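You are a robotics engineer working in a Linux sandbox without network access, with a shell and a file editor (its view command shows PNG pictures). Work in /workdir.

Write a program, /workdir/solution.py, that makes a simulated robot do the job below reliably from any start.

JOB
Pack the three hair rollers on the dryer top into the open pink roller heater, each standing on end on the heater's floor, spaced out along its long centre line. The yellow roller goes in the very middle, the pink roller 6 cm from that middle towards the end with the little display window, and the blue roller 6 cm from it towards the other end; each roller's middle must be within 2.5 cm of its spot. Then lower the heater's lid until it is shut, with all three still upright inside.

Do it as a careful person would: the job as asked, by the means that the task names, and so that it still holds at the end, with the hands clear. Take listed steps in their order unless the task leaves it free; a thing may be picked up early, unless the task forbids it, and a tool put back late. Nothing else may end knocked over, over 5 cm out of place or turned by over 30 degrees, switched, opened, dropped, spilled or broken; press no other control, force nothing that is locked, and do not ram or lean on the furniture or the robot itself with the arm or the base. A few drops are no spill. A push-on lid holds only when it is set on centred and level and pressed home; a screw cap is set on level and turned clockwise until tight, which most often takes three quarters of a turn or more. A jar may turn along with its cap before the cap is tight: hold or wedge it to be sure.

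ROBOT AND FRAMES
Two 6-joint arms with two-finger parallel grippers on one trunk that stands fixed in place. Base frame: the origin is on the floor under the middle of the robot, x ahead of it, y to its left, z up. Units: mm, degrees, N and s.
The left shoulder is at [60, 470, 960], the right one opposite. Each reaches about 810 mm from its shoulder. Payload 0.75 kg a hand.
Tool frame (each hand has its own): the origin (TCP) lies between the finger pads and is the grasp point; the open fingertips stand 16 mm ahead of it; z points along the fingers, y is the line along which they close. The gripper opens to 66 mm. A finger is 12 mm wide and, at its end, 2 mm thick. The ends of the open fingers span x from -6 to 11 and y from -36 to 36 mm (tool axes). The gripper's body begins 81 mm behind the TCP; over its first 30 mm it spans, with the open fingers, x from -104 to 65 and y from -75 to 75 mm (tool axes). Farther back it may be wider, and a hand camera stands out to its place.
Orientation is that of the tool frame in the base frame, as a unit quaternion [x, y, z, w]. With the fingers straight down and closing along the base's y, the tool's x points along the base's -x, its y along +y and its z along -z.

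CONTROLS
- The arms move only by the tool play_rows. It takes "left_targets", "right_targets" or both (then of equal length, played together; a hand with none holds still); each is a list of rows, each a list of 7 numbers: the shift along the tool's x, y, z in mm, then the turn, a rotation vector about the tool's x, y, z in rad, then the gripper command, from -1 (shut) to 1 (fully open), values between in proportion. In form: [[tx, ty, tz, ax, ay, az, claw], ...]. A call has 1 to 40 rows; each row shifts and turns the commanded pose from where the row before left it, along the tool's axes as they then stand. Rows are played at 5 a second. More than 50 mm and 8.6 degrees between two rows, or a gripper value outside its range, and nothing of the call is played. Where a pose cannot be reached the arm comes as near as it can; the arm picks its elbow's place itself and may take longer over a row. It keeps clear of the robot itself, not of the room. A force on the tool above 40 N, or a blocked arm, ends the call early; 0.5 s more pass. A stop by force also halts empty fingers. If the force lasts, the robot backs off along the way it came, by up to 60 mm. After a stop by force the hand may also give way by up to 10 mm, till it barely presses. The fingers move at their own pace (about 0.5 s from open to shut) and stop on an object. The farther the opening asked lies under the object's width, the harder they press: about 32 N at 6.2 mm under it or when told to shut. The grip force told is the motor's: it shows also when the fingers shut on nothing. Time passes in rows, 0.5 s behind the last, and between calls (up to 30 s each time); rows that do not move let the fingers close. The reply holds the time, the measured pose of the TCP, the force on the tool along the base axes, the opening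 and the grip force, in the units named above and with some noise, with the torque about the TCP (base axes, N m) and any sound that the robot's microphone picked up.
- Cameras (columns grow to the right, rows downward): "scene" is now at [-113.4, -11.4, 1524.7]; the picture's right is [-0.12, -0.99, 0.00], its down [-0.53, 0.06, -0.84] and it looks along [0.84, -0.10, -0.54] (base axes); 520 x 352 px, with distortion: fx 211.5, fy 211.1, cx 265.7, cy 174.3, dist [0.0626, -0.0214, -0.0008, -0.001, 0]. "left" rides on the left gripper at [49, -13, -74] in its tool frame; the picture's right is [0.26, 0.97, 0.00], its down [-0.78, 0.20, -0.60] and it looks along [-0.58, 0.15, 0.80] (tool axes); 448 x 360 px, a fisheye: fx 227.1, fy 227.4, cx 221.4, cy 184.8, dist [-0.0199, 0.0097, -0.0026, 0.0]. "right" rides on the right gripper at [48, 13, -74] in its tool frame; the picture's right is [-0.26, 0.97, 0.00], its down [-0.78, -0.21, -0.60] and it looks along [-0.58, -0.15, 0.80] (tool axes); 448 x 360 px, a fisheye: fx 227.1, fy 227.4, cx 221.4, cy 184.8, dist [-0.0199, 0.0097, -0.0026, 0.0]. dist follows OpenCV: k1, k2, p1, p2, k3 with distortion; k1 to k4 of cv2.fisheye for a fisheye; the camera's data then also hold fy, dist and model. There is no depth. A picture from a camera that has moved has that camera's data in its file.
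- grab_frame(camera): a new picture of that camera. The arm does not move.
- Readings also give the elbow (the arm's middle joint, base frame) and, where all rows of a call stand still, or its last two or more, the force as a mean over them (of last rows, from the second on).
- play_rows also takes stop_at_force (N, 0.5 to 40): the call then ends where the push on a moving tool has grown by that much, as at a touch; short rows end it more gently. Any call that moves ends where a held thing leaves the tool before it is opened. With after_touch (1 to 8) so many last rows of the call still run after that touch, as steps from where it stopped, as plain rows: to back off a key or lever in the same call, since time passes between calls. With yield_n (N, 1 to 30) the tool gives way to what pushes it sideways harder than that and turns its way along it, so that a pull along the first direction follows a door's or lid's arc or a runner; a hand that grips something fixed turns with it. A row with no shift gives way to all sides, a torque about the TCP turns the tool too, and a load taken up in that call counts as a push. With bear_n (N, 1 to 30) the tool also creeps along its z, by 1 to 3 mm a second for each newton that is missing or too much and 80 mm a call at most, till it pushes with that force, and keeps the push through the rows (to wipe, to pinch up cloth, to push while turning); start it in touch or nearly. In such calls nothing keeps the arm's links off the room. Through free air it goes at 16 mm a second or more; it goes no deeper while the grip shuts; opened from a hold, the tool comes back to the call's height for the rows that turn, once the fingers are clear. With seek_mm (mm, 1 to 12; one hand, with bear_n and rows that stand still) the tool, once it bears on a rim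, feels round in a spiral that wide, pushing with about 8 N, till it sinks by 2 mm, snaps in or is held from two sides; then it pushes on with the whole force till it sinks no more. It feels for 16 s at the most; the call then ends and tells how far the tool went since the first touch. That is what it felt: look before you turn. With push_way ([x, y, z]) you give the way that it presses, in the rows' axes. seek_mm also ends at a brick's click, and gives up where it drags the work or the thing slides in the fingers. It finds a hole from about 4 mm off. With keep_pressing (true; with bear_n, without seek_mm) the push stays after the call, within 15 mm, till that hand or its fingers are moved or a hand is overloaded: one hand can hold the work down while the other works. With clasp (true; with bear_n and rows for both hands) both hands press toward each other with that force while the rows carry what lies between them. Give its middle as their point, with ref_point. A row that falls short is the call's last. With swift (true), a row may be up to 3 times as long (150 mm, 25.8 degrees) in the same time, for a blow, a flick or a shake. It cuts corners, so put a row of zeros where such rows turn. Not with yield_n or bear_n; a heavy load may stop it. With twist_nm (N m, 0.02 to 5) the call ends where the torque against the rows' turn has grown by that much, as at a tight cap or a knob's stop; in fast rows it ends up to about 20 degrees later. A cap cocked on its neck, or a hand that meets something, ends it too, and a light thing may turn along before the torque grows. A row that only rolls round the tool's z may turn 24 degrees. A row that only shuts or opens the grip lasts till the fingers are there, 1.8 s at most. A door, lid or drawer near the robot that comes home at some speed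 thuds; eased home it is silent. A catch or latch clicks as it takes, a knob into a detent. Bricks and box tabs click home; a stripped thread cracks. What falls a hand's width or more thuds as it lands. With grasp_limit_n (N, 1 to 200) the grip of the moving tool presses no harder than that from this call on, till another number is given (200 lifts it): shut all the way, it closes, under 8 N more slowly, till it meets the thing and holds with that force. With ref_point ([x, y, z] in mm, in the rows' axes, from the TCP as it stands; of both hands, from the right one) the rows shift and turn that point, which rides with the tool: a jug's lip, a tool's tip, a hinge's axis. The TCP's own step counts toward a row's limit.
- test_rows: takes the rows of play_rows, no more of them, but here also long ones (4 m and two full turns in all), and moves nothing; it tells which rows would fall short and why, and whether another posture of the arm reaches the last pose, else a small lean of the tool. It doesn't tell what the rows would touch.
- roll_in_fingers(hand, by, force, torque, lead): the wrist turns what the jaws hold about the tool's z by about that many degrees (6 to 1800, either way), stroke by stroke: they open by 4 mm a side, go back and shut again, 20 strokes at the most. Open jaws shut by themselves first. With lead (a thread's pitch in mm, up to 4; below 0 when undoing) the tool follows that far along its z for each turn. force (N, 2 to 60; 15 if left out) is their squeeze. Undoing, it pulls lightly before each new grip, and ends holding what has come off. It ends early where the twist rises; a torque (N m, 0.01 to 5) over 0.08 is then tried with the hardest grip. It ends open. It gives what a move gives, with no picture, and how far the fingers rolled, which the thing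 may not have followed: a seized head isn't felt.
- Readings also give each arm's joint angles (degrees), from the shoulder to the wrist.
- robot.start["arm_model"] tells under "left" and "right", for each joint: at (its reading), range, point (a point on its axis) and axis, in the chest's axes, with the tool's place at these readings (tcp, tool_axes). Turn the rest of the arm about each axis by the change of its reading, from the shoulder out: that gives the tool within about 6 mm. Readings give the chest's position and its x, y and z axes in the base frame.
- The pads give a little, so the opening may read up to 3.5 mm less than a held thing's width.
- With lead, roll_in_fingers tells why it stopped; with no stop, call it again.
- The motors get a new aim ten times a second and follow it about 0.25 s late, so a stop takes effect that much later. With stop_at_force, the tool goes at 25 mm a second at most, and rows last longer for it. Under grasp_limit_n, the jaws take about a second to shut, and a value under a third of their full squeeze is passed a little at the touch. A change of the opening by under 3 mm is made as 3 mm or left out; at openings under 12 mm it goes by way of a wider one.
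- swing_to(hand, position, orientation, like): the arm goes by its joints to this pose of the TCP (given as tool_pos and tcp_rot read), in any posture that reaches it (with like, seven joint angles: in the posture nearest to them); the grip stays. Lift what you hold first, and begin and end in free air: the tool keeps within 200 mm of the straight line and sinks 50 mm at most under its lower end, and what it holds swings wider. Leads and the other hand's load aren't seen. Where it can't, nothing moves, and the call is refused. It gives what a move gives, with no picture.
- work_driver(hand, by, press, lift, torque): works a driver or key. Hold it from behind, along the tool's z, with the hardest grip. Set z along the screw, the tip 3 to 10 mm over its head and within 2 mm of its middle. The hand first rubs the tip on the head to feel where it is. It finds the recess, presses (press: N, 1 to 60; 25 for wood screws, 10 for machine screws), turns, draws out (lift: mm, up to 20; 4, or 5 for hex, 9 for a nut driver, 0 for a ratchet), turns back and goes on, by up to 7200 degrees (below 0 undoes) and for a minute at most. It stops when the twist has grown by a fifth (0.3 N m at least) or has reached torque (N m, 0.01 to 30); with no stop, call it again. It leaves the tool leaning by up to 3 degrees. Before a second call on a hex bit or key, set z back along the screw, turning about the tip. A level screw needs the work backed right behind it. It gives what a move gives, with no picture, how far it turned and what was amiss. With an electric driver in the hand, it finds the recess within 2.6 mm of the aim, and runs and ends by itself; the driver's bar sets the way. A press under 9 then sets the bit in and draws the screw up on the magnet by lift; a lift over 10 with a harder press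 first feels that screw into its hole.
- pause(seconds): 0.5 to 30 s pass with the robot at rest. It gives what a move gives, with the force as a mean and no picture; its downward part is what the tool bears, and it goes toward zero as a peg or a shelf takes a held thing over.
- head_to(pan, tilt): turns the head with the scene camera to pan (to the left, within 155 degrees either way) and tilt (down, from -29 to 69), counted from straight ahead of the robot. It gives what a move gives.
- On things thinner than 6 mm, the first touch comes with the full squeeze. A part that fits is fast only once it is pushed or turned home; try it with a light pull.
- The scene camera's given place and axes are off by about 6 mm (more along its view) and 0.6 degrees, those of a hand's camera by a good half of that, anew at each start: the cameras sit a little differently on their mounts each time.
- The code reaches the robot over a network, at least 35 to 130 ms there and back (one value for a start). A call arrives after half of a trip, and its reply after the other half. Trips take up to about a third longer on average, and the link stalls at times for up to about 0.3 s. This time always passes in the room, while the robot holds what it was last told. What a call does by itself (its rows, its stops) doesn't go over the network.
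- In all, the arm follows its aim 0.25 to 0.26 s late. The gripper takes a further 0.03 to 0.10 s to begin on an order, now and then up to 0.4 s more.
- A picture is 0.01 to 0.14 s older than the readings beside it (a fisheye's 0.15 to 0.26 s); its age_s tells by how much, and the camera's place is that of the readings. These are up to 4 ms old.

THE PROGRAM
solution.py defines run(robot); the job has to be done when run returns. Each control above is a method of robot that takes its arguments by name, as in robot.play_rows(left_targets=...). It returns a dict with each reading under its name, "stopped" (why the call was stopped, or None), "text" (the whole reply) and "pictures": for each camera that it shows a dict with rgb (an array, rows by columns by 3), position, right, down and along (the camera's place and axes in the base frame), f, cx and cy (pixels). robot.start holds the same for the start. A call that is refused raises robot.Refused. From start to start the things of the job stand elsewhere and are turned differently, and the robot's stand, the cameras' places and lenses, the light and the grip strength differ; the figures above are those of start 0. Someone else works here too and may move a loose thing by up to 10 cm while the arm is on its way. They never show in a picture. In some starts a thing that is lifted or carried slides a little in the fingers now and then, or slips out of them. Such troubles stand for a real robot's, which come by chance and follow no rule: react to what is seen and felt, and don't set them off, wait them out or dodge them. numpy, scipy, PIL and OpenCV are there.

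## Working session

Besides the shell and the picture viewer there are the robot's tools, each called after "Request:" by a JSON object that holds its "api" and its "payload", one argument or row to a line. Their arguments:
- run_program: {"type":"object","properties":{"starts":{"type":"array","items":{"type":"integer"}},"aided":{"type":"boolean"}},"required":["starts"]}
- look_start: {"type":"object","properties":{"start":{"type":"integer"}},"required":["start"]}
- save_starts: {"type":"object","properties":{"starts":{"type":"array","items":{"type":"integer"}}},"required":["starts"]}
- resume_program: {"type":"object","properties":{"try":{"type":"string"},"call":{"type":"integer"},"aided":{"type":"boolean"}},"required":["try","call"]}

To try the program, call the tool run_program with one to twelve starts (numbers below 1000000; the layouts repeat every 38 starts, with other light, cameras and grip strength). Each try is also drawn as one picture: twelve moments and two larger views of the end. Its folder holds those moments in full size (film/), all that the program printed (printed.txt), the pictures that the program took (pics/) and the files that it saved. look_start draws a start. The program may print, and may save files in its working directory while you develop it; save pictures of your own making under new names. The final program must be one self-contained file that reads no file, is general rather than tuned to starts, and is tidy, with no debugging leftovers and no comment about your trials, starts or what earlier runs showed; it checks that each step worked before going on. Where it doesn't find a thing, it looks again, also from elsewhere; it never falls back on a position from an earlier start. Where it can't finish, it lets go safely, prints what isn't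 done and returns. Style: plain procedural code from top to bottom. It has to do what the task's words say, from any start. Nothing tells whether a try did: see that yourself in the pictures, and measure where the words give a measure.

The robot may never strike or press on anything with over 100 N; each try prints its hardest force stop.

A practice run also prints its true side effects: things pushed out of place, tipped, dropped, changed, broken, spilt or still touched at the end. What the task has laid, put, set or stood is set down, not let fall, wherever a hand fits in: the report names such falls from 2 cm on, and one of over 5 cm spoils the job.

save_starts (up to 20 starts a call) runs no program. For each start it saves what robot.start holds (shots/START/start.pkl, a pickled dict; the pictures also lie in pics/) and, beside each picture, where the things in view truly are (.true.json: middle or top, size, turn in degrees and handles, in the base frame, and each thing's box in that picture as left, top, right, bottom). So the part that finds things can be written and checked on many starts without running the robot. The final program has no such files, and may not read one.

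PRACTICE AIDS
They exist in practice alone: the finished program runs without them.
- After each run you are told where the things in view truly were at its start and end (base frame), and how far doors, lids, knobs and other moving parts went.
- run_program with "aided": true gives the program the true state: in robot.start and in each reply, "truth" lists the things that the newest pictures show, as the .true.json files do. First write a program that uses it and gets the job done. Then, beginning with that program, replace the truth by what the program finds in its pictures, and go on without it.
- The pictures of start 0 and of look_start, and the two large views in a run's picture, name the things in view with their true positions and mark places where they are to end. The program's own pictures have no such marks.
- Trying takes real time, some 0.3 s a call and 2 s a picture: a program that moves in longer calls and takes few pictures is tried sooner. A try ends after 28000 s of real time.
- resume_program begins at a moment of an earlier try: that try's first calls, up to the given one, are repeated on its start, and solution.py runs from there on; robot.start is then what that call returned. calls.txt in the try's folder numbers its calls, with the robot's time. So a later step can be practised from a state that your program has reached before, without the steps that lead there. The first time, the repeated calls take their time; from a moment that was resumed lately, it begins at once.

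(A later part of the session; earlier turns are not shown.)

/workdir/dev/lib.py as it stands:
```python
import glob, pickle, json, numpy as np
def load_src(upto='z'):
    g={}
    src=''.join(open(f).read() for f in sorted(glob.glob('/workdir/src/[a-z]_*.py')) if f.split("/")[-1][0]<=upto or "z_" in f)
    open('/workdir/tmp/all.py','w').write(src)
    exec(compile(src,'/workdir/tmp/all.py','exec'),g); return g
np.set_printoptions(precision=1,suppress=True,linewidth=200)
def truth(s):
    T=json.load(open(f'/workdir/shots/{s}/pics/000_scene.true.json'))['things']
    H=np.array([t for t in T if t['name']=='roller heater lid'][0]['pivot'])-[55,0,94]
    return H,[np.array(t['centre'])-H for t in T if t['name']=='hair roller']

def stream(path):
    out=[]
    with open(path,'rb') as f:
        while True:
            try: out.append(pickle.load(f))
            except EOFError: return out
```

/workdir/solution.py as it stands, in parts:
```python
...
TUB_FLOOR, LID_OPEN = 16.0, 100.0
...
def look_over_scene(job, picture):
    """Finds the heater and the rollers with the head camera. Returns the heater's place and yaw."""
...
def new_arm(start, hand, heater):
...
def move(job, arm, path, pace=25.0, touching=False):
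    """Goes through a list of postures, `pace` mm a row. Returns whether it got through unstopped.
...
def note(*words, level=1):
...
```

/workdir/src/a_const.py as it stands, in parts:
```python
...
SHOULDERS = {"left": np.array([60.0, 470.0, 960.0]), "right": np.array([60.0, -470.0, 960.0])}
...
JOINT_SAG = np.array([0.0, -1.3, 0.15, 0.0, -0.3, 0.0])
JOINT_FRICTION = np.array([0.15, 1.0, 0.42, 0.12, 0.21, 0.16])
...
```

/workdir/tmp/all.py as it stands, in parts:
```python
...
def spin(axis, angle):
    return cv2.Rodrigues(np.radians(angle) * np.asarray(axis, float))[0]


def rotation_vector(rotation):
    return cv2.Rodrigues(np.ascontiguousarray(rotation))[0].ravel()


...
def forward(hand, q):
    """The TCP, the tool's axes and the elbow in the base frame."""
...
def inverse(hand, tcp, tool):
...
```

View /workdir/tmp/m.png

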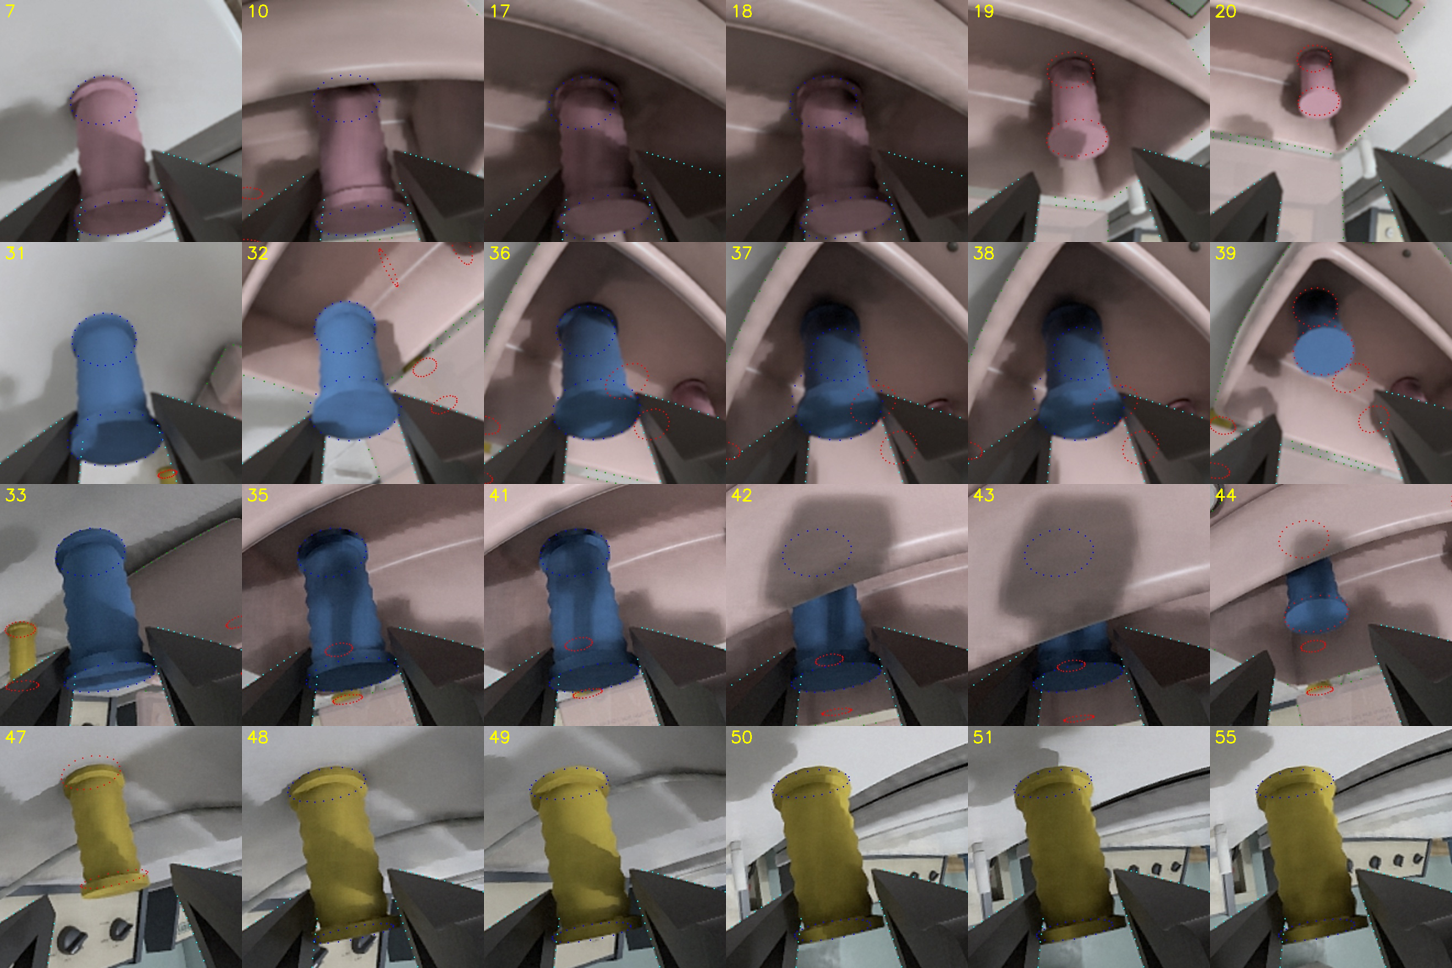

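```bash
cd /workdir && cat > dev/t9.py <<'EOF'
import sys,time; sys.path.insert(0,'dev')
from lib import *; g=load_src('e'); globals().update(g)
np.set_printoptions(precision=2)
def jac(h,q):
    p,R,_=forward(h,q); J=[]
    for k in range(6):
        p1,R1,_=forward(h,q+0.01*np.eye(6)[k]); J.append(np.r_[p1-p,np.degrees(rotation_vector(R1@R.T))]/0.01)
    return np.array(J).T,p
for run in sys.argv[1:]:
  M=stream(f'runs/{run}/moves.pkl')
  for h in SHOULDERS:
    D=[m for m in M if m[0]==h and not m[8]]
    if len(D)<25: continue
    def res(x,full=False):
        out=[]
        Ro=spin(x[3:6],1); p0=np.array([300,SHOULDERS[h][1],1160])
        for _,sent,start,turned,q,goal,lead,way,*_ in D:
            qc=inverse(h,p0+x[:3]+Ro@(sent[0]-p0),Ro@sent[1])
            tcp,tool,el=forward(h,q); wr=tcp-200*tool[:,2]; r=lambda a,b:np.hypot(*(a-b)[:2])
            g1=(np.hypot(*(wr+100*tool[:,2]-SHOULDERS[h])[:2])-550)/100; g2=np.sin(np.radians(q[1]+q[2]))-1; g4=np.hypot(*tool[:2,2])-.5
            G=np.array([0,g1,g2,0,g4,0])
            e=qc-q-(x[6:12]+way*x[12:18]+G*x[18:24]+way*G*x[24:30])
            ok=way*(q-turned)>0.15
            out.append(np.where(ok,e,np.nan if full else 0))
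        out=np.array(out)
        return out if full else np.r_[out.ravel()/0.1,x[:3]/3,x[3:6]/.5,(x[6:12]-JOINT_SAG)/1,x[18:30]/1]
    x=least_squares(res,np.r_[np.zeros(6),JOINT_SAG,JOINT_FRICTION,np.zeros(12)],loss='soft_l1').x
    E=res(x,True); bend=np.array([m[4][2] for m in D])
    print(run,h,len(D),'twist',x[:6],'sag',x[6:12],'fr',x[12:18],'g',x[[19,20,22]],'gf',x[[25,26,28]])
    for lo,hi in ((0,22),(22,30),(30,45),(45,200)):
        m=(bend>=lo)&(bend<hi)
        if m.sum()>2: print('   bend',lo,m.sum(),np.sqrt(np.nanmean(E[m]**2,0)))
    if run==sys.argv[1] and h=='right':
        for m,e in list(zip(D,E))[8:50]: print('      q',m[4].round(0),'mv',(m[4]-m[3]).round(1),'e',e)
EOF
python3 dev/t9.py 008_start1 008_start7 008_start14 2>&1 | grep -v Warn
```

```text
008_start1 right 92 twist [-2.27  1.75  2.11 -0.27 -0.4  -0.2 ] sag [ 0.05 -1.33 -0.34 -0.11 -0.19  0.13] fr [0.11 1.04 0.26 0.09 0.09 0.11] g [-0.37 -1.85  0.07] gf [ 0.09  0.17 -0.67]
   bend 0 29 [0.11 0.54 0.73 0.17 0.41 0.2 ]
   bend 22 19 [0.09 0.36 0.73 0.13 0.48 0.17]
   bend 30 23 [0.1  0.22 0.41 0.2  0.32 0.25]
   bend 45 21 [0.22 0.19 0.3  0.18 0.26 0.2 ]
      q [56. 60. 25.  3. 65. -6.] mv [ 0.1  0.2  2.7  0.  -1.7  0. ] e [  nan   nan  0.72   nan -0.27   nan]
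      q [56. 60. 25.  3. 65. -6.] mv [ 0.   0.   0.3  0.  -0.2  0. ] e [nan nan nan nan nan nan]
      q [56. 60. 25.  3. 65. -6.] mv [-0.2  0.   0.1  0.2  0.  -0.1] e [-0.04   nan   nan  0.23   nan   nan]
      q [56. 59. 18.  3. 72. -5.] mv [-0.1 -1.9 -2.   0.2  2.3  0.2] e [  nan  0.19 -0.31 -0.    0.16  0.04]
      q [ 47.  53.  18. -16.  81.  33.] mv [ -9.3   2.    0.2 -19.4   9.5  38. ] e [ 0.05 -0.46  0.88 -0.08 -0.03  0.27]
      q [ 48.  53.  18. -19.  83.  33.] mv [ 1.  -0.2  0.1 -2.6  1.2  0.5] e [ 0.21 -0.31   nan -0.42 -0.79  0.61]
      q [ 48.  53.  20. -19.  81.  34.] mv [ 0.1  0.1  1.7 -0.6 -1.9  0.7] e [  nan   nan -0.65 -0.02  0.3   0.15]
      q [ 48.  53.  17. -19.  82.  33.] mv [-0.1  0.  -3.   0.2  1.4 -0.5] e [  nan   nan  0.97 -0.1  -0.32  0.41]
      q [ 48.  53.  20. -19.  81.  34.] mv [ 0.   0.3  3.   0.1 -1.1  0.6] e [  nan -0.68 -0.91   nan  0.49 -0.01]
      q [ 48.  52.  19. -19.  82.  34.] mv [-0.1 -1.3 -0.8  0.   0.5 -0.4] e [  nan  0.6  -0.99   nan  0.58  0.13]
      q [ 47.  54.  29. -20.  72.  37.] mv [ -0.9   0.3  10.4  -0.5 -10.    3.3] e [-0.06 -0.46  0.09  0.   -0.02  0.11]
      q [ 47.  53.  19. -17.  81.  33.] mv [  0.5  -1.  -10.5   2.2   9.4  -4. ] e [ 0.03  0.34 -0.64  0.08  0.36 -0.03]
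      q [ 47.  53.  19. -17.  80.  33.] mv [-0.1 -0.1  0.5  0.2 -0.5 -0.1] e [  nan   nan -0.21  0.33 -0.13   nan]
      q [ 46.  59.  18. -16.  80.  33.] mv [-1.5  6.   0.9  1.1 -2.3  0.7] e [-0.01  0.07  0.31 -0.06  0.03  0.13]
      q [ 46.  59.  19. -16.  79.  34.] mv [ 0.3  0.5  1.3 -0.3 -0.3  0.4] e [ 0.07 -0.02 -0.51 -0.08  0.37 -0.12]
      q [ 46.  59.  17. -16.  80.  33.] mv [ 0.  -0.1 -1.7  0.   0.9 -0.3] e [  nan   nan  0.49   nan -0.22  0.06]
      q [ 46.  59.  19. -17.  79.  33.] mv [ 0.1  0.1  1.7 -0.3 -0.9  0.2] e [  nan   nan -0.63  0.13  0.31 -0.12]
      q [ 46.  59.  19. -16.  79.  33.] mv [-0.2 -0.1 -0.2  0.5  0.1 -0.1] e [ 0.05   nan -0.75 -0.22   nan   nan]
      q [ 47.  54.  18. -17.  81.  32.] mv [ 1.5 -5.2 -1.  -0.8  1.9 -0.9] e [-0.13 -1.17   nan -0.08 -0.9   0.24]
      q [ 48.  54.  17. -19.  82.  33.] mv [ 0.5 -0.2 -1.2 -2.4  1.   0.4] e [ 0.04   nan  1.14 -0.34 -0.54  0.09]
      q [ 48.  54.  19. -20.  82.  33.] mv [ 0.2  0.2  2.  -0.6 -0.7  0.3] e [-0.07 -0.94 -0.57  0.09   nan -0.22]
      q [ 48.  54.  16. -20.  83.  33.] mv [ 0.1 -0.2 -2.3  0.2  1.1 -0.2] e [  nan   nan  0.9   0.02 -0.37 -0.13]
      q [ 48.  54.  18. -20.  82.  33.] mv [-0.3  0.1  1.3  0.3 -0.6 -0.2] e [ 0.     nan -0.06 -0.19 -0.04 -0.  ]
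      q [ 47.  55.  26. -20.  74.  36.] mv [-1.  -0.9  8.6 -0.3 -7.9  2.8] e [-0.07 -0.32  0.87 -0.05 -0.59  0.13]
      q [ 47.  55.  28. -20.  73.  36.] mv [-0.2  0.1  1.5  0.  -1.1  0.3] e [ 0.13   nan -0.44   nan  0.28 -0.06]
      q [ 47.  55.  28. -20.  73.  36.] mv [ 0.2 -0.1 -0.2  0.   0.1  0. ] e [ 0.14   nan -0.92   nan   nan   nan]
      q [ 47.  55.  28. -20.  73.  36.] mv [0. 0. 0. 0. 0. 0.] e [nan nan nan nan nan nan]
      q [ 47.  55.  26. -20.  74.  36.] mv [ 0.3  0.2 -1.5 -0.2  1.1  0. ] e [-0.13  0.64 -0.92  0.19  0.61   nan]
      q [40. 52. 19.  0. 77. -1.] mv [ -6.7  -3.2  -6.7  20.    2.9 -37.2] e [ 0.04  0.45 -0.8   0.09  0.63 -0.12]
      q [41. 51. 20. -1. 77. -2.] mv [ 0.6 -0.3  1.1 -1.4 -0.4 -0.2] e [ 0.1   0.71 -0.94 -0.1   0.46 -0.02]
      q [41. 56. 25. -2. 70. -1.] mv [-0.1  1.   8.9 -0.3 -8.9  0.2] e [  nan  0.16  0.09  0.07 -0.16  0.04]
      q [41. 55. 27. -2. 69. -1.] mv [ 0.  -0.2  1.2  0.  -1.2  0. ] e [  nan -0.06 -0.51   nan  0.54   nan]
      q [41. 55. 26. -2. 70. -1.] mv [ 0.  -0.3 -0.9  0.   0.8  0. ] e [  nan -0.05 -0.08   nan  0.29   nan]
      q [41. 55. 26. -2. 70. -1.] mv [ 0.  -0.1 -0.1  0.1  0.2  0. ] e [nan nan nan nan nan nan]
      q [41. 55. 26. -2. 70. -1.] mv [0. 0. 0. 0. 0. 0.] e [nan nan nan nan nan nan]
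      q [41. 52. 32. -2. 65. -1.] mv [ 0.1 -2.5  6.1 -0.4 -5.2  0.5] e [  nan -0.07 -0.04  0.11 -0.1   0.05]
      q [41. 52. 31. -2. 65. -1.] mv [ 0.1 -0.1 -0.5 -0.1  0.2  0.1] e [  nan   nan -0.07   nan -0.01   nan]
      q [41. 52. 36. -2. 60. -1.] mv [-0.2 -0.4  4.7  0.2 -4.5  0.2] e [-0.01 -0.03 -0.46  0.18  0.56 -0.16]
      q [41. 52. 35. -2. 62. -1.] mv [ 0.   0.  -1.2  0.2  1.2  0. ] e [  nan   nan  0.19 -0.03  0.19   nan]
      q [41. 52. 35. -2. 62. -1.] mv [-0.1  0.3  0.4 -0.4 -0.2 -0.1] e [  nan -0.14  0.16  0.2   0.     nan]
      q [41. 52. 35. -2. 61. -1.] mv [ 0.   0.   0.1  0.5 -0.1 -0.5] e [  nan   nan   nan -0.23   nan  0.25]
      q [41. 52. 35. -2. 61. -1.] mv [ 0.3 -0.1  0.1 -0.2 -0.1  0.3] e [ 0.03   nan   nan -0.18   nan  0.2 ]
008_start7 left 36 twist [-1.64  0.26  3.36  0.37 -0.67 -0.02] sag [-0.05 -1.73  0.17  0.33 -0.19 -0.16] fr [0.09 1.21 0.16 0.14 0.09 0.09] g [-0.28  0.34 -0.08] gf [ 0.14 -0.34 -0.33]
   bend 0 5 [0.03 0.51 1.02 0.06 0.58 0.29]
   bend 22 4 [0.16 0.12 0.16 0.11 0.19 0.11]
   bend 30 10 [0.08 0.34 0.51 0.26 0.33 0.21]
   bend 45 17 [0.17 0.14 0.18 0.2  0.17 0.29]
008_start7 right 106 twist [-1.28  1.25  1.89 -0.24 -0.36 -0.11] sag [-0.11 -1.25 -0.24  0.08 -0.    0.04] fr [0.08 1.13 0.34 0.09 0.11 0.05] g [-0.39  0.56 -0.62] gf [ 0.15 -0.93  0.03]
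   bend 0 41 [0.1  0.48 1.01 0.14 0.48 0.34]
   bend 30 17 [0.07 0.35 0.58 0.5  0.25 0.61]
   bend 45 46 [0.23 0.18 0.32 0.42 0.25 0.37]
008_start14 left 42 twist [-2.42 -0.78  2.16  0.06 -0.48  0.13] sag [-0.16 -1.57 -0.15  0.   -0.04 -0.26] fr [0.1  1.18 0.45 0.1  0.19 0.09] g [-0.33 -0.76 -1.23] gf [0.16 0.41 0.53]
   bend 0 17 [0.07 0.18 0.52 0.12 0.3  0.2 ]
   bend 22 5 [0.01 0.39 0.59 0.08 0.25 0.1 ]
   bend 45 19 [0.12 0.14 0.21 0.25 0.23 0.24]
008_start14 right 53 twist [-1.33  0.27  3.23 -0.13 -0.38 -0.05] sag [ 0.07 -1.39 -0.41  0.05  0.05  0.15] fr [0.15 1.12 0.39 0.09 0.14 0.06] g [-0.27 -0.24  0.55] gf [ 0.14 -0.28 -0.83]
   bend 0 8 [0.06 0.32 0.84 0.24 0.29 0.19]
   bend 22 11 [0.03 0.33 0.48 0.16 0.44 0.28]
   bend 30 20 [0.06 0.14 0.41 0.19 0.34 0.11]
   bend 45 14 [0.15 0.16 0.23 0.2  0.18 0.21]
```

```bash
cd /workdir && cat > dev/probe.py <<'EOF'
import glob,sys
fs=sorted(glob.glob('/workdir/src/[a-z]_*.py'))
src=''.join(open(f).read() for f in fs)+'\n\n'+open(sys.argv[1]).read()
open('/workdir/solution.py','w').write(src); compile(src,'solution.py','exec')
EOF
cat > dev/p1.py <<'EOF'
_play = play
MODE = {"m": 0}
def play(job, arm, rows, **options):
    if MODE["m"] == 1 and len(rows) > 2:
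        w = np.array([0, 0, 0, 0, 0, 0.04 * (arm["way"][5] or 1)])
        rows = list(rows[:-2]) + [-w, w, np.zeros(6), np.zeros(6)]
    if MODE["m"] == 2 and len(rows) > 2:
        rows = list(rows) + [np.zeros(6)] * 8
    return _play(job, arm, rows, **options)
def run(robot):
    open("/workdir/tmp/never", "r") if False else None
    job = {"robot": robot, "arms": {}, "rollers": {}, "quality": {}, "lid": LID_OPEN}
    heater = look_over_scene(job, robot.start["pictures"]["scene"])
    job["arms"] = {hand: new_arm(robot.start, hand, heater) for hand in SHOULDERS}
    arm = job["arms"]["right"]
    q0 = np.array([25, 50, 22, -15, 78, 20.])
    rng = np.random.default_rng(1)
    move(job, arm, [q0])
    for mode in (0, 1, 2):
        MODE["m"] = mode
        note("MODE", mode)
        for i in range(30):
            s = rng.choice([0.3, 1.0])
            move(job, arm, [q0 + s * rng.normal(0, 1, 6) * [1, 1, 2, 2, 2, 2]], pace=8)
EOF
python3 dev/probe.py dev/p1.py
```

```text
(no output)
```

Request:
{"api": "run_program", "payload": {
  "starts": [1]
}}

```text
start 1: the program ran to its end; ended at 226 s after 91 calls; force stops 0; side effects: none; picture: runs/009_start1/film.png
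truly, at the start (base frame, mm): hair roller middle [423.0, 85.0, 945.0], turned -2.0 degrees; hair roller middle [430.0, -307.0, 945.0], turned -85.0 degrees; roller heater lid middle [606.0, -110.0, 1067.0], turned to 100.0 degrees (shut 0.0, open 100.0); roller heater start button middle [464.0, -185.0, 955.0], slid to -0.0 (shut 0.0, open 3.0); washer lid middle [620.0, 602.0, 910.0], turned to -0.0 degrees (shut 0.0, open 100.0)
truly, at the end (base frame, mm): hair roller middle [423.0, 85.0, 945.0], turned -2.0 degrees; hair roller middle [693.0, -188.0, 945.0], turned -73.0 degrees; hair roller middle [430.0, -307.0, 945.0], turned -85.0 degrees; roller heater lid middle [609.0, -81.0, 1067.0], turned to 85.7 degrees (shut 0.0, open 100.0); roller heater start button middle [502.0, -183.0, 955.0], slid to -0.0 (shut 0.0, open 3.0); roller heater cord middle [748.0, -169.0, 930.0]; roller heater plug middle [789.0, -271.0, 929.0], turned 101.0 degrees; roller heater middle [539.0, -97.0, 959.0], turned -77.0 degrees; dryer heat dial middle [923.0, -75.0, 999.0], turned to 110.0 degrees (shut 0.0, open 110.0); lip balm middle [650.0, 70.0, 948.0], turned -90.0 degrees; dryer lint screen middle [810.0, -467.0, 880.0], slid to -0.0 (shut 0.0, open 200.0); dryer cycle dial middle [923.0, 48.0, 999.0], turned to 0.0 degrees (shut 0.0, open 240.0); washer lid middle [620.0, 602.0, 910.0], turned to -0.0 degrees (shut 0.0, open 100.0)
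truly, parts that move: roller heater lid turns from 0 (shut) to 100 (open) degrees: 100 at the start, 83.6 to 100 on the way, 85.7 at the end; roller heater start button slides from 0 (shut) to 3 (open) mm: -0 at the start, -0 to -0 on the way, -0 at the end; washer lid turns from 0 (shut) to 100 (open) degrees: -0 at the start, -0 to -0 on the way, -0 at the end; dryer lint screen slides from 0 (shut) to 200 (open) mm: -0 at the start, -0 to -0 on the way, -0 at the end; dryer heat dial turns from 0 (shut) to 110 (open) degrees: 110 at the start, 110 to 110 on the way, 110 at the end; dryer start button slides from 0 (shut) to 3 (open) mm: -0 at the start, -0 to -0 on the way, -0 at the end; dryer cycle dial turns from 0 (shut) to 240 (open) degrees: 0 at the start, 0 to 0 on the way, 0 at the end
```

```bash
cd /workdir && sed -i 's/q0 = np.array(\[25, 50, 22, -15, 78, 20.\])/q0 = np.array([6, 50, 22, -15, 78, 20.]); assert clearance(arm, q0, 66, 100., []) > 40/; /never/d' dev/p1.py && python3 dev/probe.py dev/p1.py && cat > dev/t10.py <<'EOF'
import sys,time; sys.path.insert(0,'dev')
from lib import *; g=load_src('e'); globals().update(g)
np.set_printoptions(precision=2)
M=stream(f'runs/{sys.argv[1]}/moves.pkl')[1:]
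for k in range(len(M)//30):
    D=M[30*k:30*k+30]; out=[]
    L=np.array([m[5]+m[6]-m[4] for m in D]); W=np.array([m[7] for m in D]); ok=np.array([m[7]*(m[4]-m[3])>0.15 for m in D])
    for j in range(6):
        F=np.c_[np.ones(30),W[:,j]][ok[:,j]]; c=np.linalg.lstsq(F,L[ok[:,j],j],rcond=None)[0]; out.append('%.2f±%.2f(%.2f)'%(*c,np.std(L[ok[:,j],j]-F@c)))
    E=np.array([forward(m[0],m[4])[0]-forward(m[0],m[5])[0] for m in D])
    print(k,*out,'tcp rms',np.sqrt((E[5:]**2).mean(0)))
    if len(sys.argv)>2:
        for m,l in zip(D,L): print('    mv',(m[4]-m[3]).round(1),'lead',l)
EOF
```

```text
(no output)
```

Request:
{"api": "run_program", "payload": {
  "starts": [1]
}}

```text
start 1: the program ran to its end; ended at 225 s after 91 calls; force stops 0; side effects: none; picture: runs/010_start1/film.png
truly, at the start (base frame, mm): hair roller middle [423.0, 85.0, 945.0], turned -2.0 degrees; hair roller middle [430.0, -307.0, 945.0], turned -85.0 degrees; roller heater lid middle [606.0, -110.0, 1067.0], turned to 100.0 degrees (shut 0.0, open 100.0); roller heater start button middle [464.0, -185.0, 955.0], slid to -0.0 (shut 0.0, open 3.0); washer lid middle [620.0, 602.0, 910.0], turned to -0.0 degrees (shut 0.0, open 100.0)
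truly, at the end (base frame, mm): hair roller middle [423.0, 85.0, 945.0], turned -2.0 degrees; hair roller middle [430.0, -307.0, 945.0], turned -85.0 degrees; roller heater lid middle [606.0, -110.0, 1067.0], turned to 100.0 degrees (shut 0.0, open 100.0); dryer lint screen middle [810.0, -467.0, 880.0], slid to -0.0 (shut 0.0, open 200.0); roller heater plug middle [790.0, -274.0, 929.0], turned 69.0 degrees; dryer start button middle [922.0, -510.0, 975.0], slid to -0.0 (shut 0.0, open 3.0); roller heater cord middle [740.0, -194.0, 931.0]; roller heater start button middle [464.0, -185.0, 955.0], slid to -0.0 (shut 0.0, open 3.0); roller heater middle [520.0, -110.0, 959.0], turned -90.0 degrees; washer lid middle [620.0, 602.0, 910.0], turned to -0.0 degrees (shut 0.0, open 100.0); dryer heat dial middle [923.0, -75.0, 999.0], turned to 110.0 degrees (shut 0.0, open 110.0)
truly, parts that move: roller heater lid turns from 0 (shut) to 100 (open) degrees: 100 at the start, 100 to 100 on the way, 100 at the end; roller heater start button slides from 0 (shut) to 3 (open) mm: -0 at the start, -0 to -0 on the way, -0 at the end; washer lid turns from 0 (shut) to 100 (open) degrees: -0 at the start, -0 to -0 on the way, -0 at the end; dryer lint screen slides from 0 (shut) to 200 (open) mm: -0 at the start, -0 to -0 on the way, -0 at the end; dryer start button slides from 0 (shut) to 3 (open) mm: -0 at the start, -0 to -0 on the way, -0 at the end; dryer heat dial turns from 0 (shut) to 110 (open) degrees: 110 at the start, 110 to 110 on the way, 110 at the end
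```

```bash
cd /workdir && python3 dev/t10.py 010_start1 v | head -66;  python3 dev/t10.py 010_start1
```

```text
0 0.05±0.12(0.08) -1.70±0.97(0.21) 0.97±0.02(0.65) -0.04±0.13(0.14) -0.69±0.01(0.41) 0.12±0.20(0.18) tcp rms [0.66 0.79 3.77]
    mv [ 0.7 -0.7  2.2  0.4 -1.3  0.6] lead [ 0.28 -2.82  0.97  0.06 -0.72  0.42]
    mv [ 0.2  0.   1.  -0.4  1.  -1.2] lead [ 0.32 -0.8   0.51 -0.23 -0.07 -0.04]
    mv [-0.8 -0.1 -1.1 -0.3 -1.6  1.2] lead [ 0.1  -0.62  0.3  -0.19 -0.32  0.33]
    mv [ 0.3  0.1  1.8  2.3 -4.1 -4. ] lead [ 0.25 -2.88  1.33 -0.04 -0.82  0.17]
    mv [-0.1 -0.4 -1.9 -1.   4.7  4. ] lead [-0.08 -2.38  0.44 -0.08 -0.43  0.27]
    mv [ 2.1  0.9  1.5 -2.2 -3.3  0.4] lead [ 0.14 -0.49  0.68 -0.05 -0.45  0.27]
    mv [-2.5 -0.2 -3.7  0.6  4.8 -0.5] lead [-0.05 -2.92  2.1   0.06 -1.31  0.11]
    mv [ 0.4 -1.1  4.4  2.2 -1.1 -1.1] lead [ 0.21 -2.53  0.69  0.16 -0.62 -0.37]
    mv [-0.5  1.4 -4.1  0.2 -0.3 -1.7] lead [-0.03 -0.36  0.1   0.07 -0.52  0.13]
    mv [ 0.2 -0.4  2.2 -3.5 -2.   3.4] lead [ 0.19 -2.54  0.58 -0.48 -0.47  0.29]
    mv [ 0.5 -0.3 -1.2  1.4  2.7 -0.5] lead [ 0.07 -2.2  -0.22  0.21  0.04 -0.16]
    mv [-0.4  0.1  1.   0.8 -0.6 -0.6] lead [-0.16 -0.11  0.14  0.04 -0.32 -0.4 ]
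    mv [ 0.1  0.7  0.  -1.7 -0.8  1.2] lead [ 0.05 -0.63 -0.48 -0.1  -0.04 -0.  ]
    mv [ 0.7 -1.  -1.5  2.1  2.5  1. ] lead [ 0.18 -2.7   0.74 -0.   -0.51  0.18]
    mv [-0.6  0.1  2.6 -5.7 -1.4 -1.6] lead [-0.19 -2.68  1.35 -0.01 -0.86 -0.15]
    mv [-0.5  0.7 -2.8  5.4  0.3  0.2] lead [-0.1  -1.06  1.67  0.   -1.26  0.37]
    mv [ 0.7 -1.   1.7  0.1 -1.2 -0.3] lead [ 0.04 -2.62  0.5   0.31 -0.38 -0.34]
    mv [-0.4  0.3 -0.2 -0.4  1.5 -0.7] lead [ 0.09 -0.75  1.42 -0.41 -1.16  0.14]
    mv [-0.1  0.4  0.2 -1.6 -2.   1.1] lead [-0.04 -0.78  1.78  0.04 -1.2   0.39]
    mv [ 2.9 -1.1 -4.1  2.4  0.1 -1.5] lead [ 0.12 -2.75  2.31  0.14 -1.61  0.19]
    mv [-2.1  0.4  5.9 -1.6 -1.6  0.9] lead [-0.04 -0.79  0.76 -0.06 -0.38  0.16]
    mv [-1.3  0.5 -5.3 -1.8  6.2  0.1] lead [-0.19 -0.8   1.52 -0.05 -0.82  0.31]
    mv [ 1.2 -0.1  3.   2.9 -2.8 -1.8] lead [ 0.14 -2.99  1.42  0.35 -0.98 -0.37]
    mv [ 0.4 -0.6 -1.5 -2.3 -1.4  4.9] lead [ 0.15 -2.85  0.62 -0.15 -0.96  0.42]
    mv [-0.7 -0.3  2.1  2.   0.2 -3.1] lead [-0.12 -2.53  0.71  0.32 -0.3  -0.24]
    mv [ 0.1  2.  -0.2  3.8  1.8 -1.3] lead [ 0.14 -1.05  1.91  0.02 -1.23  0.13]
    mv [-0.3 -0.8 -0.1 -3.9 -4.7  3.1] lead [-0.06 -2.85  0.87 -0.12 -1.03  0.47]
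    mv [-0.4 -1.3  1.2  2.5  4.6 -1.2] lead [-0.15 -2.92  1.32 -0.03 -1.   -0.02]
    mv [ 3.3  1.5 -3.6 -4.2 -1.1 -3.5] lead [ 0.17 -0.62  0.83 -0.39 -0.98 -0.  ]
    mv [-2.8  0.   2.1  1.9 -1.1  3. ] lead [-0.01 -3.09  2.15 -0.02 -1.54  0.52]
1 -0.01±0.08(0.06) -1.91±0.89(0.32) 1.37±-0.03(0.54) -0.03±0.06(0.13) -0.97±-0.03(0.31) 0.24±0.18(0.18) tcp rms [0.89 0.85 2.99]
    mv [ 0.5 -0.6  0.6 -1.4  2.1  1.4] lead [ 0.03 -2.76  1.82 -0.04 -1.12  0.41]
    mv [-0.8  0.3 -0.9  0.8 -2.3 -0.1] lead [-0.12 -0.94  1.37  0.18 -0.83 -0.03]
    mv [ 0.2  0.  -0.1  0.1  1.1 -1.2] lead [ 0.1  -0.87  1.48  0.   -1.01 -0.09]
    mv [-1.1 -0.6  1.  -0.7  0.1 -0.6] lead [-0.08 -2.75  0.98 -0.08 -0.72 -0.03]
    mv [ 0.8  0.5 -2.7 -0.2 -2.3  1.1] lead [ 0.18 -1.06  1.73 -0.24 -1.15  0.91]
    mv [-0.7 -0.3  2.6  1.8  2.1 -4.4] lead [-0.08 -3.31  2.17 -0.03 -1.4   0.16]
    mv [ 1.2 -0.7  1.4 -1.5 -1.2  4.2] lead [ 0.11 -2.66  0.77 -0.08 -0.66  0.39]
    mv [-0.3  2.  -6.4  4.4  0.9 -3.4] lead [-0.06 -1.8   2.27 -0.08 -1.38  0.08]
    mv [ 0.1 -1.5  5.6 -4.   0.2  2.5] lead [ 0.13 -2.87  1.26 -0.13 -0.75  0.65]
    mv [ 0.4 -0.1 -1.3  0.4  0.5  0.9] lead [ 0.05 -0.85  0.86 -0.08 -0.66  0.2 ]
    mv [ 0.3 -1.3 -1.3 -0.5 -3.2 -0.1] lead [ 0.08 -2.59  0.47  0.13 -0.55 -0.23]
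    mv [-0.8  2.1  0.4 -0.8  3.6 -5.5] lead [ 0.02 -0.23 -0.   -0.15 -0.31  0.2 ]
    mv [-0.4 -0.6  3.   1.2 -4.1  6.6] lead [-0.12 -2.53  0.54 -0.08 -0.52  0.48]
    mv [ 0.9  0.8 -2.9  0.1  3.4 -0.8] lead [ 0.06 -1.15  1.05  0.05 -0.67 -0.17]
    mv [-1.  -1.3 -0.1 -1.9  2.9 -0.3] lead [-0.1  -3.24  1.92 -0.23 -1.25 -0.01]
    mv [ 1.   1.1  0.7  1.1 -2.3  0.9] lead [ 0.02 -1.46  2.36  0.12 -1.22  0.36]
    mv [-0.4  0.  -0.1  0.3  0.3 -1.5] lead [-0.22 -3.42  2.44 -0.04 -1.84  0.17]
    mv [ 0.5 -0.8  2.   0.7 -1.6  1.6] lead [ 0.04 -2.76  1.09  0.18 -0.83  0.14]
    mv [-0.7  0.  -1.6 -1.3  1.1 -2.2] lead [-0.11 -0.78  1.29 -0.05 -1.17 -0.1 ]
    mv [ 0.8  0.7 -0.6  0.3 -0.5  0.7] lead [-0.03 -1.05  1.66  0.19 -1.22  0.46]
    mv [-1.5 -0.5 -0.5  2.7  2.9  0.5] lead [-0.09 -2.61  1.74 -0.05 -1.38  0.23]
    mv [ 1.6 -0.6  3.  -2.5 -1.9  3. ] lead [-0.07 -3.04  1.66  0.17 -1.18  0.29]
    mv [-0.7  0.5 -1.7 -0.3 -1.  -3.5] lead [-0.03 -1.    1.73 -0.01 -1.25  0.31]
    mv [0.3 0.4 0.2 0.5 0.5 0.5] lead [ 0.05 -0.91  0.92  0.08 -0.72  0.33]
    mv [ 0.   0.1  0.6  0.2  0.4 -0.9] lead [ 0.12 -0.85  1.39 -0.05 -0.97  0.13]
    mv [ 0.4 -0.5  1.2  1.8 -2.4  0.9] lead [ 0.06 -2.73  0.89  0.26 -0.81  0.15]
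    mv [ 0.5  1.4 -5.6 -0.6  3.9  3.6] lead [ 0.16 -1.15  1.99 -0.32 -1.38  0.76]
    mv [-1.6 -1.4  5.5 -2.2 -3.3 -3.3] lead [-0.02 -2.57  1.09 -0.09 -0.99  0.14]
    mv [ 0.3  0.3 -1.4  2.1  0.9  0.1] lead [ 0.14 -0.54  0.46 -0.11 -0.57  0.52]
    mv [-0.6  0.3 -1.7  1.1  2.1 -1.9] lead [-0.12 -0.9   1.59  0.02 -1.3  -0.02]
2 -0.06±0.12(0.11) -1.82±1.04(0.28) 1.52±0.13(0.66) -0.05±0.10(0.14) -1.12±-0.04(0.40) 0.20±0.15(0.21) tcp rms [1.2  0.94 3.85]
    mv [ 0.8  0.   0.9 -2.  -2.4  1.2] lead [ 0.32 -2.69  1.71 -0.51 -1.64  0.6 ]
    mv [ 0.4 -0.3  1.2 -3.2 -0.5 -0.9] lead [ 0.06 -3.35  2.25 -0.13 -1.48  0.2 ]
    mv [-0.8  0.1 -0.5  3.2  1.5  0.2] lead [-0.14 -1.01  1.78  0.   -0.94  0.75]
0 0.05±0.12(0.08) -1.70±0.97(0.21) 0.97±0.02(0.65) -0.04±0.13(0.14) -0.69±0.01(0.41) 0.12±0.20(0.18) tcp rms [0.66 0.79 3.77]
1 -0.01±0.08(0.06) -1.91±0.89(0.32) 1.37±-0.03(0.54) -0.03±0.06(0.13) -0.97±-0.03(0.31) 0.24±0.18(0.18) tcp rms [0.89 0.85 2.99]
2 -0.06±0.12(0.11) -1.82±1.04(0.28) 1.52±0.13(0.66) -0.05±0.10(0.14) -1.12±-0.04(0.40) 0.20±0.15(0.21) tcp rms [1.2  0.94 3.85]
```

```bash
cd /workdir && cat > dev/t11.py <<'EOF'
import sys,time; sys.path.insert(0,'dev')
from lib import *; g=load_src('e'); globals().update(g)
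np.set_printoptions(precision=2)
M=stream(f'runs/{sys.argv[1]}/moves.pkl')[1:]; h='right'
fr=np.array([.15,1.05,.42,.12,.21,.16]); sag=np.array([0,-1.4,-0.3,0,0,0])
E=[];ok=[];A=[]
for _,sent,start,turned,q,goal,lead,way,*_ in M:
    w=np.sign(q-turned); p,R,_=forward(h,q+sag+w*fr)
    E.append(np.r_[p-sent[0],np.degrees(rotation_vector(R@sent[1].T))]); ok.append((np.abs(q-turned)>0.15).all())
    wr=lambda p,R:np.linalg.norm(p-200*R[:,2]-SHOULDERS[h]); A.append(np.r_[wr(p,R)-wr(*sent),wr(*sent),np.abs(q-turned)[1:3].min()])
E=np.array(E);A=np.array(A); ok=np.array(ok)
print(E[ok].mean(0),E[ok].std(0),A[ok].mean(0),A[ok].std(0))
print(A[:,0].round(1).tolist()); x=A[:,0]-A[:,0].mean(); print([round(float((x[k:]*x[:len(x)-k]).mean()/x.var()),2) for k in range(5)], np.corrcoef(A[:,0],A[:,1])[0,1])
x=E[:,1]-E[:,1].mean(); print([round(float((x[k:]*x[:len(x)-k]).mean()/x.var()),2) for k in range(5)])
x=E[:,5]-E[:,5].mean(); print([round(float((x[k:]*x[:len(x)-k]).mean()/x.var()),2) for k in range(5)])
S=np.array([m[1][0] for m in M]); dS=np.diff(S,axis=0); print(np.corrcoef(np.c_[dS,E[1:,:3]].T)[:3,3:])
EOF
python3 dev/t11.py 010_start1
```

```text
[-0.07  0.08  3.49  0.02 -0.08 -0.03] [1.19 1.11 4.78 0.15 0.53 0.15] [  1.5  593.44   0.73] [0.76 1.76 0.47]
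[0.9, 0.4, 1.0, 1.4, 1.2, 0.6, 2.7, 0.7, 0.8, 0.5, 0.5, 0.0, -0.2, 1.4, 1.4, 2.3, 0.4, 2.2, 1.8, 2.7, 0.7, 2.0, 1.4, 1.2, 0.6, 2.8, 1.6, 1.3, 1.4, 2.1, 1.8, 2.1, 2.2, 0.9, 2.3, 2.2, 0.7, 2.5, 1.2, 1.6, 1.1, -0.1, 0.5, 1.7, 2.6, 2.3, 3.2, 1.1, 2.0, 2.4, 2.4, 1.7, 2.5, 0.8, 1.4, 0.9, 2.4, 1.1, 1.2, 2.3, 1.6, 2.3, 2.6, 2.8, 2.3, 3.5, 2.2, 3.4, 2.0, 1.8, 2.1, 0.9, 1.4, 1.5, 2.9, 1.2, 1.4, 1.2, 1.3, 0.9, 0.2, 1.8, 2.2, 1.9, 1.6, 1.7, 1.6, 1.9, 1.5, 1.0]
[1.0, 0.26, 0.33, 0.14, 0.19] -0.025186870306248537
[1.0, 0.11, 0.32, 0.2, 0.14]
[1.0, -0.16, 0.24, -0.04, 0.22]
[[ 0.03 -0.07  0.18]
 [-0.    0.4  -0.  ]
 [ 0.   -0.02  0.1 ]]
```

```bash
cd /workdir && cat > dev/t12.py <<'EOF'
import sys,time; sys.path.insert(0,'dev')
from lib import *; g=load_src('e'); globals().update(g)
np.set_printoptions(precision=2)
def jac(h,q):
    p,R,_=forward(h,q); J=[]
    for k in range(6):
        p1,R1,_=forward(h,q+0.01*np.eye(6)[k]); J.append(np.r_[p1-p,np.degrees(rotation_vector(R1@R.T))]/0.01)
    return np.array(J).T,p
def skew(v): return np.cross(np.eye(3),v)
runs=sys.argv[1:]; DATA=[]
for run in runs:
  M=stream(f'runs/{run}/moves.pkl')
  for h in SHOULDERS:
    D=[m for m in M if m[0]==h]
    if D: DATA.append((h,[(m,jac(h,m[5]+m[6])) for m in D]))
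def evaluate(P,verbose=False):
    nll=0; out=[]; fin=[]
    for h,D in DATA:
        x=np.r_[0,P['s1'],P['s2'],0,P['s4'],0, .12,P['f1'],P['f2'],.11,P['f4'],.12, P['tx'],0,2.5,0,-.45,0]
        C=np.diag(np.r_[.05,P['ds1'],.15,.1,.1,.05, .03,.15,.08,.03,.04,.03, 1,1,1,.15,.15,.15]**2); p0=np.array([300,SHOULDERS[h][1],1160])
        for (_,sent,start,turned,q,goal,lead,way,touch,*_),(J,p) in D:
            Ji=np.linalg.inv(J); B=np.eye(6); B[:3,3:]=-np.radians(1)*skew(p-p0)
            tcp,tool,el=forward(h,goal); r=np.hypot(*(tcp-100*tool[:,2]-SHOULDERS[h])[:2])/550
            gs=np.ones(6); gs[1]=1+P['gs']*(r-1); gf=np.ones(6); gf[1]=1+P['gf']*(r-1)
            H=np.c_[np.diag(gs),np.diag(way*gf),-Ji@B]
            dist=np.abs(goal-start).max()/20
            C=C+np.diag(np.r_[np.array([.5,2,1,1,1,1])*P['qs'],np.array([0,1,.3,0,0,0])*P['qf'],np.zeros(6)]**2)*dist+np.diag(np.r_[np.zeros(12),[P['qt']]*3,[P['qr']]*3]**2)
            if touch: continue
            ok=way*(q-turned)>0.12
            if not ok.any(): continue
            R=Ji@np.diag([P['nt']**2]*3+[P['nr']**2]*3)@Ji.T+np.diag(np.array([1,2,1.5,1,1,1])*P['nq'])**2
            e=(goal+lead-q-H@x); S=(H@C@H.T+R)[ok][:,ok]; Si=np.linalg.inv(S); m2=e[ok]@Si@e[ok]
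            nll+=0.5*np.linalg.slogdet(S)[1]+(4+ok.sum()/2)*np.log(1+m2/8)
            if ok[1] and ok[2] and ok[4]: out.append((J@np.where(ok,e,0))[:3])
            K=C@H[ok].T@Si; x=x+K@e[ok]; C=C-K@H[ok]@C
        fin.append(x)
    out=np.array(out)
    if verbose: print(nll,len(out),'rms',np.sqrt((out**2).mean(0)),'p90',np.percentile(np.abs(out),90,axis=0)); print(np.array(fin))
    return nll
P=dict(s1=-1.4,s2=-.3,s4=0.001,f1=1.1,f2=.4,f4=.15,tx=-1.5,ds1=.3,gs=1.3,gf=.7,qs=.04,qf=.03,qt=.15,qr=.02,nt=.7,nr=.15,nq=.05)
best=evaluate(P,True)
for it in range(4):
    for k in P:
        for f in (1.3,1/1.3):
            Q=dict(P); Q[k]=P[k]*f if k not in('s4',) else P[k]+(f-1)/4; v=evaluate(Q)
            if v<best: best,P=v,Q; break
print({k:round(v,3) for k,v in P.items()}); evaluate(P,True)
EOF
python3 dev/t12.py 008_start1 008_start7 008_start14 010_start1
```

```text
-1778.1310483317488 260 rms [0.95 0.93 2.59] p90 [1.64 1.51 3.68]
[[-0.02 -1.58 -0.38 -0.07  0.07 -0.07  0.12  1.13  0.32  0.11  0.15  0.11 -0.86 -0.32  2.49 -0.13 -0.6  -0.07]
 [-0.07 -1.35 -0.33  0.01 -0.06 -0.01  0.11  1.14  0.29  0.1   0.16  0.12 -2.32  1.12  2.38 -0.18 -0.47 -0.18]
 [ 0.02 -1.38 -0.34  0.09  0.03  0.03  0.1   1.32  0.3   0.12  0.16  0.12 -0.67  0.02  2.69  0.23 -0.44 -0.12]
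 [ 0.04 -1.5  -0.33  0.02 -0.11  0.03  0.09  1.05  0.31  0.1   0.14  0.08 -1.87  1.14  2.92 -0.16 -0.47 -0.01]
 [-0.03 -1.37 -0.32 -0.03  0.02 -0.05  0.12  1.07  0.37  0.11  0.18  0.11 -0.93 -0.09  2.52  0.13 -0.52  0.09]
 [ 0.03 -1.38 -0.4   0.07 -0.02  0.04  0.15  1.14  0.35  0.11  0.16  0.1  -0.03 -0.15  2.63 -0.2  -0.44 -0.04]
 [-0.01 -1.53 -0.29 -0.02 -0.2  -0.04  0.1   1.03  0.11  0.09  0.07  0.17 -0.89  0.82  3.5   0.06 -0.43 -0.  ]]
{'s1': -1.4, 's2': -0.3, 's4': -0.057, 'f1': 1.1, 'f2': 0.308, 'f4': 0.15, 'tx': -0.683, 'ds1': 0.105, 'gs': 1.3, 'gf': 0.7, 'qs': 0.018, 'qf': 0.039, 'qt': 0.115, 'qr': 0.012, 'nt': 0.538, 'nr': 0.115, 'nq': 0.065}
-1851.5715079475026 260 rms [0.93 0.92 2.38] p90 [1.56 1.54 3.52]
[[ 0.01 -1.49 -0.35 -0.05 -0.02 -0.02  0.11  1.01  0.24  0.11  0.16  0.1  -0.27 -0.21  2.43 -0.12 -0.64 -0.11]
 [-0.03 -1.36 -0.34  0.05 -0.09  0.01  0.1   1.14  0.31  0.1   0.17  0.12 -2.42  1.4   2.31 -0.15 -0.46 -0.16]
 [ 0.02 -1.42 -0.26  0.1  -0.02  0.02  0.1   1.29  0.27  0.12  0.15  0.12 -0.57  0.01  2.55  0.26 -0.46 -0.12]
 [ 0.02 -1.42 -0.26 -0.   -0.14  0.1   0.09  1.04  0.32  0.1   0.14  0.08 -1.95  1.23  2.87 -0.27 -0.46 -0.05]
 [-0.01 -1.42 -0.31  0.02 -0.03 -0.02  0.12  1.05  0.37  0.11  0.18  0.11 -0.66 -0.11  2.38  0.16 -0.54  0.06]
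 [ 0.02 -1.37 -0.39  0.07 -0.04  0.05  0.15  1.15  0.33  0.11  0.16  0.1  -0.13 -0.19  2.64 -0.19 -0.42 -0.04]
 [ 0.   -1.46 -0.3  -0.01 -0.16 -0.01  0.11  1.03  0.12  0.09  0.06  0.18 -0.72  0.97  3.28  0.06 -0.37 -0.01]]
```

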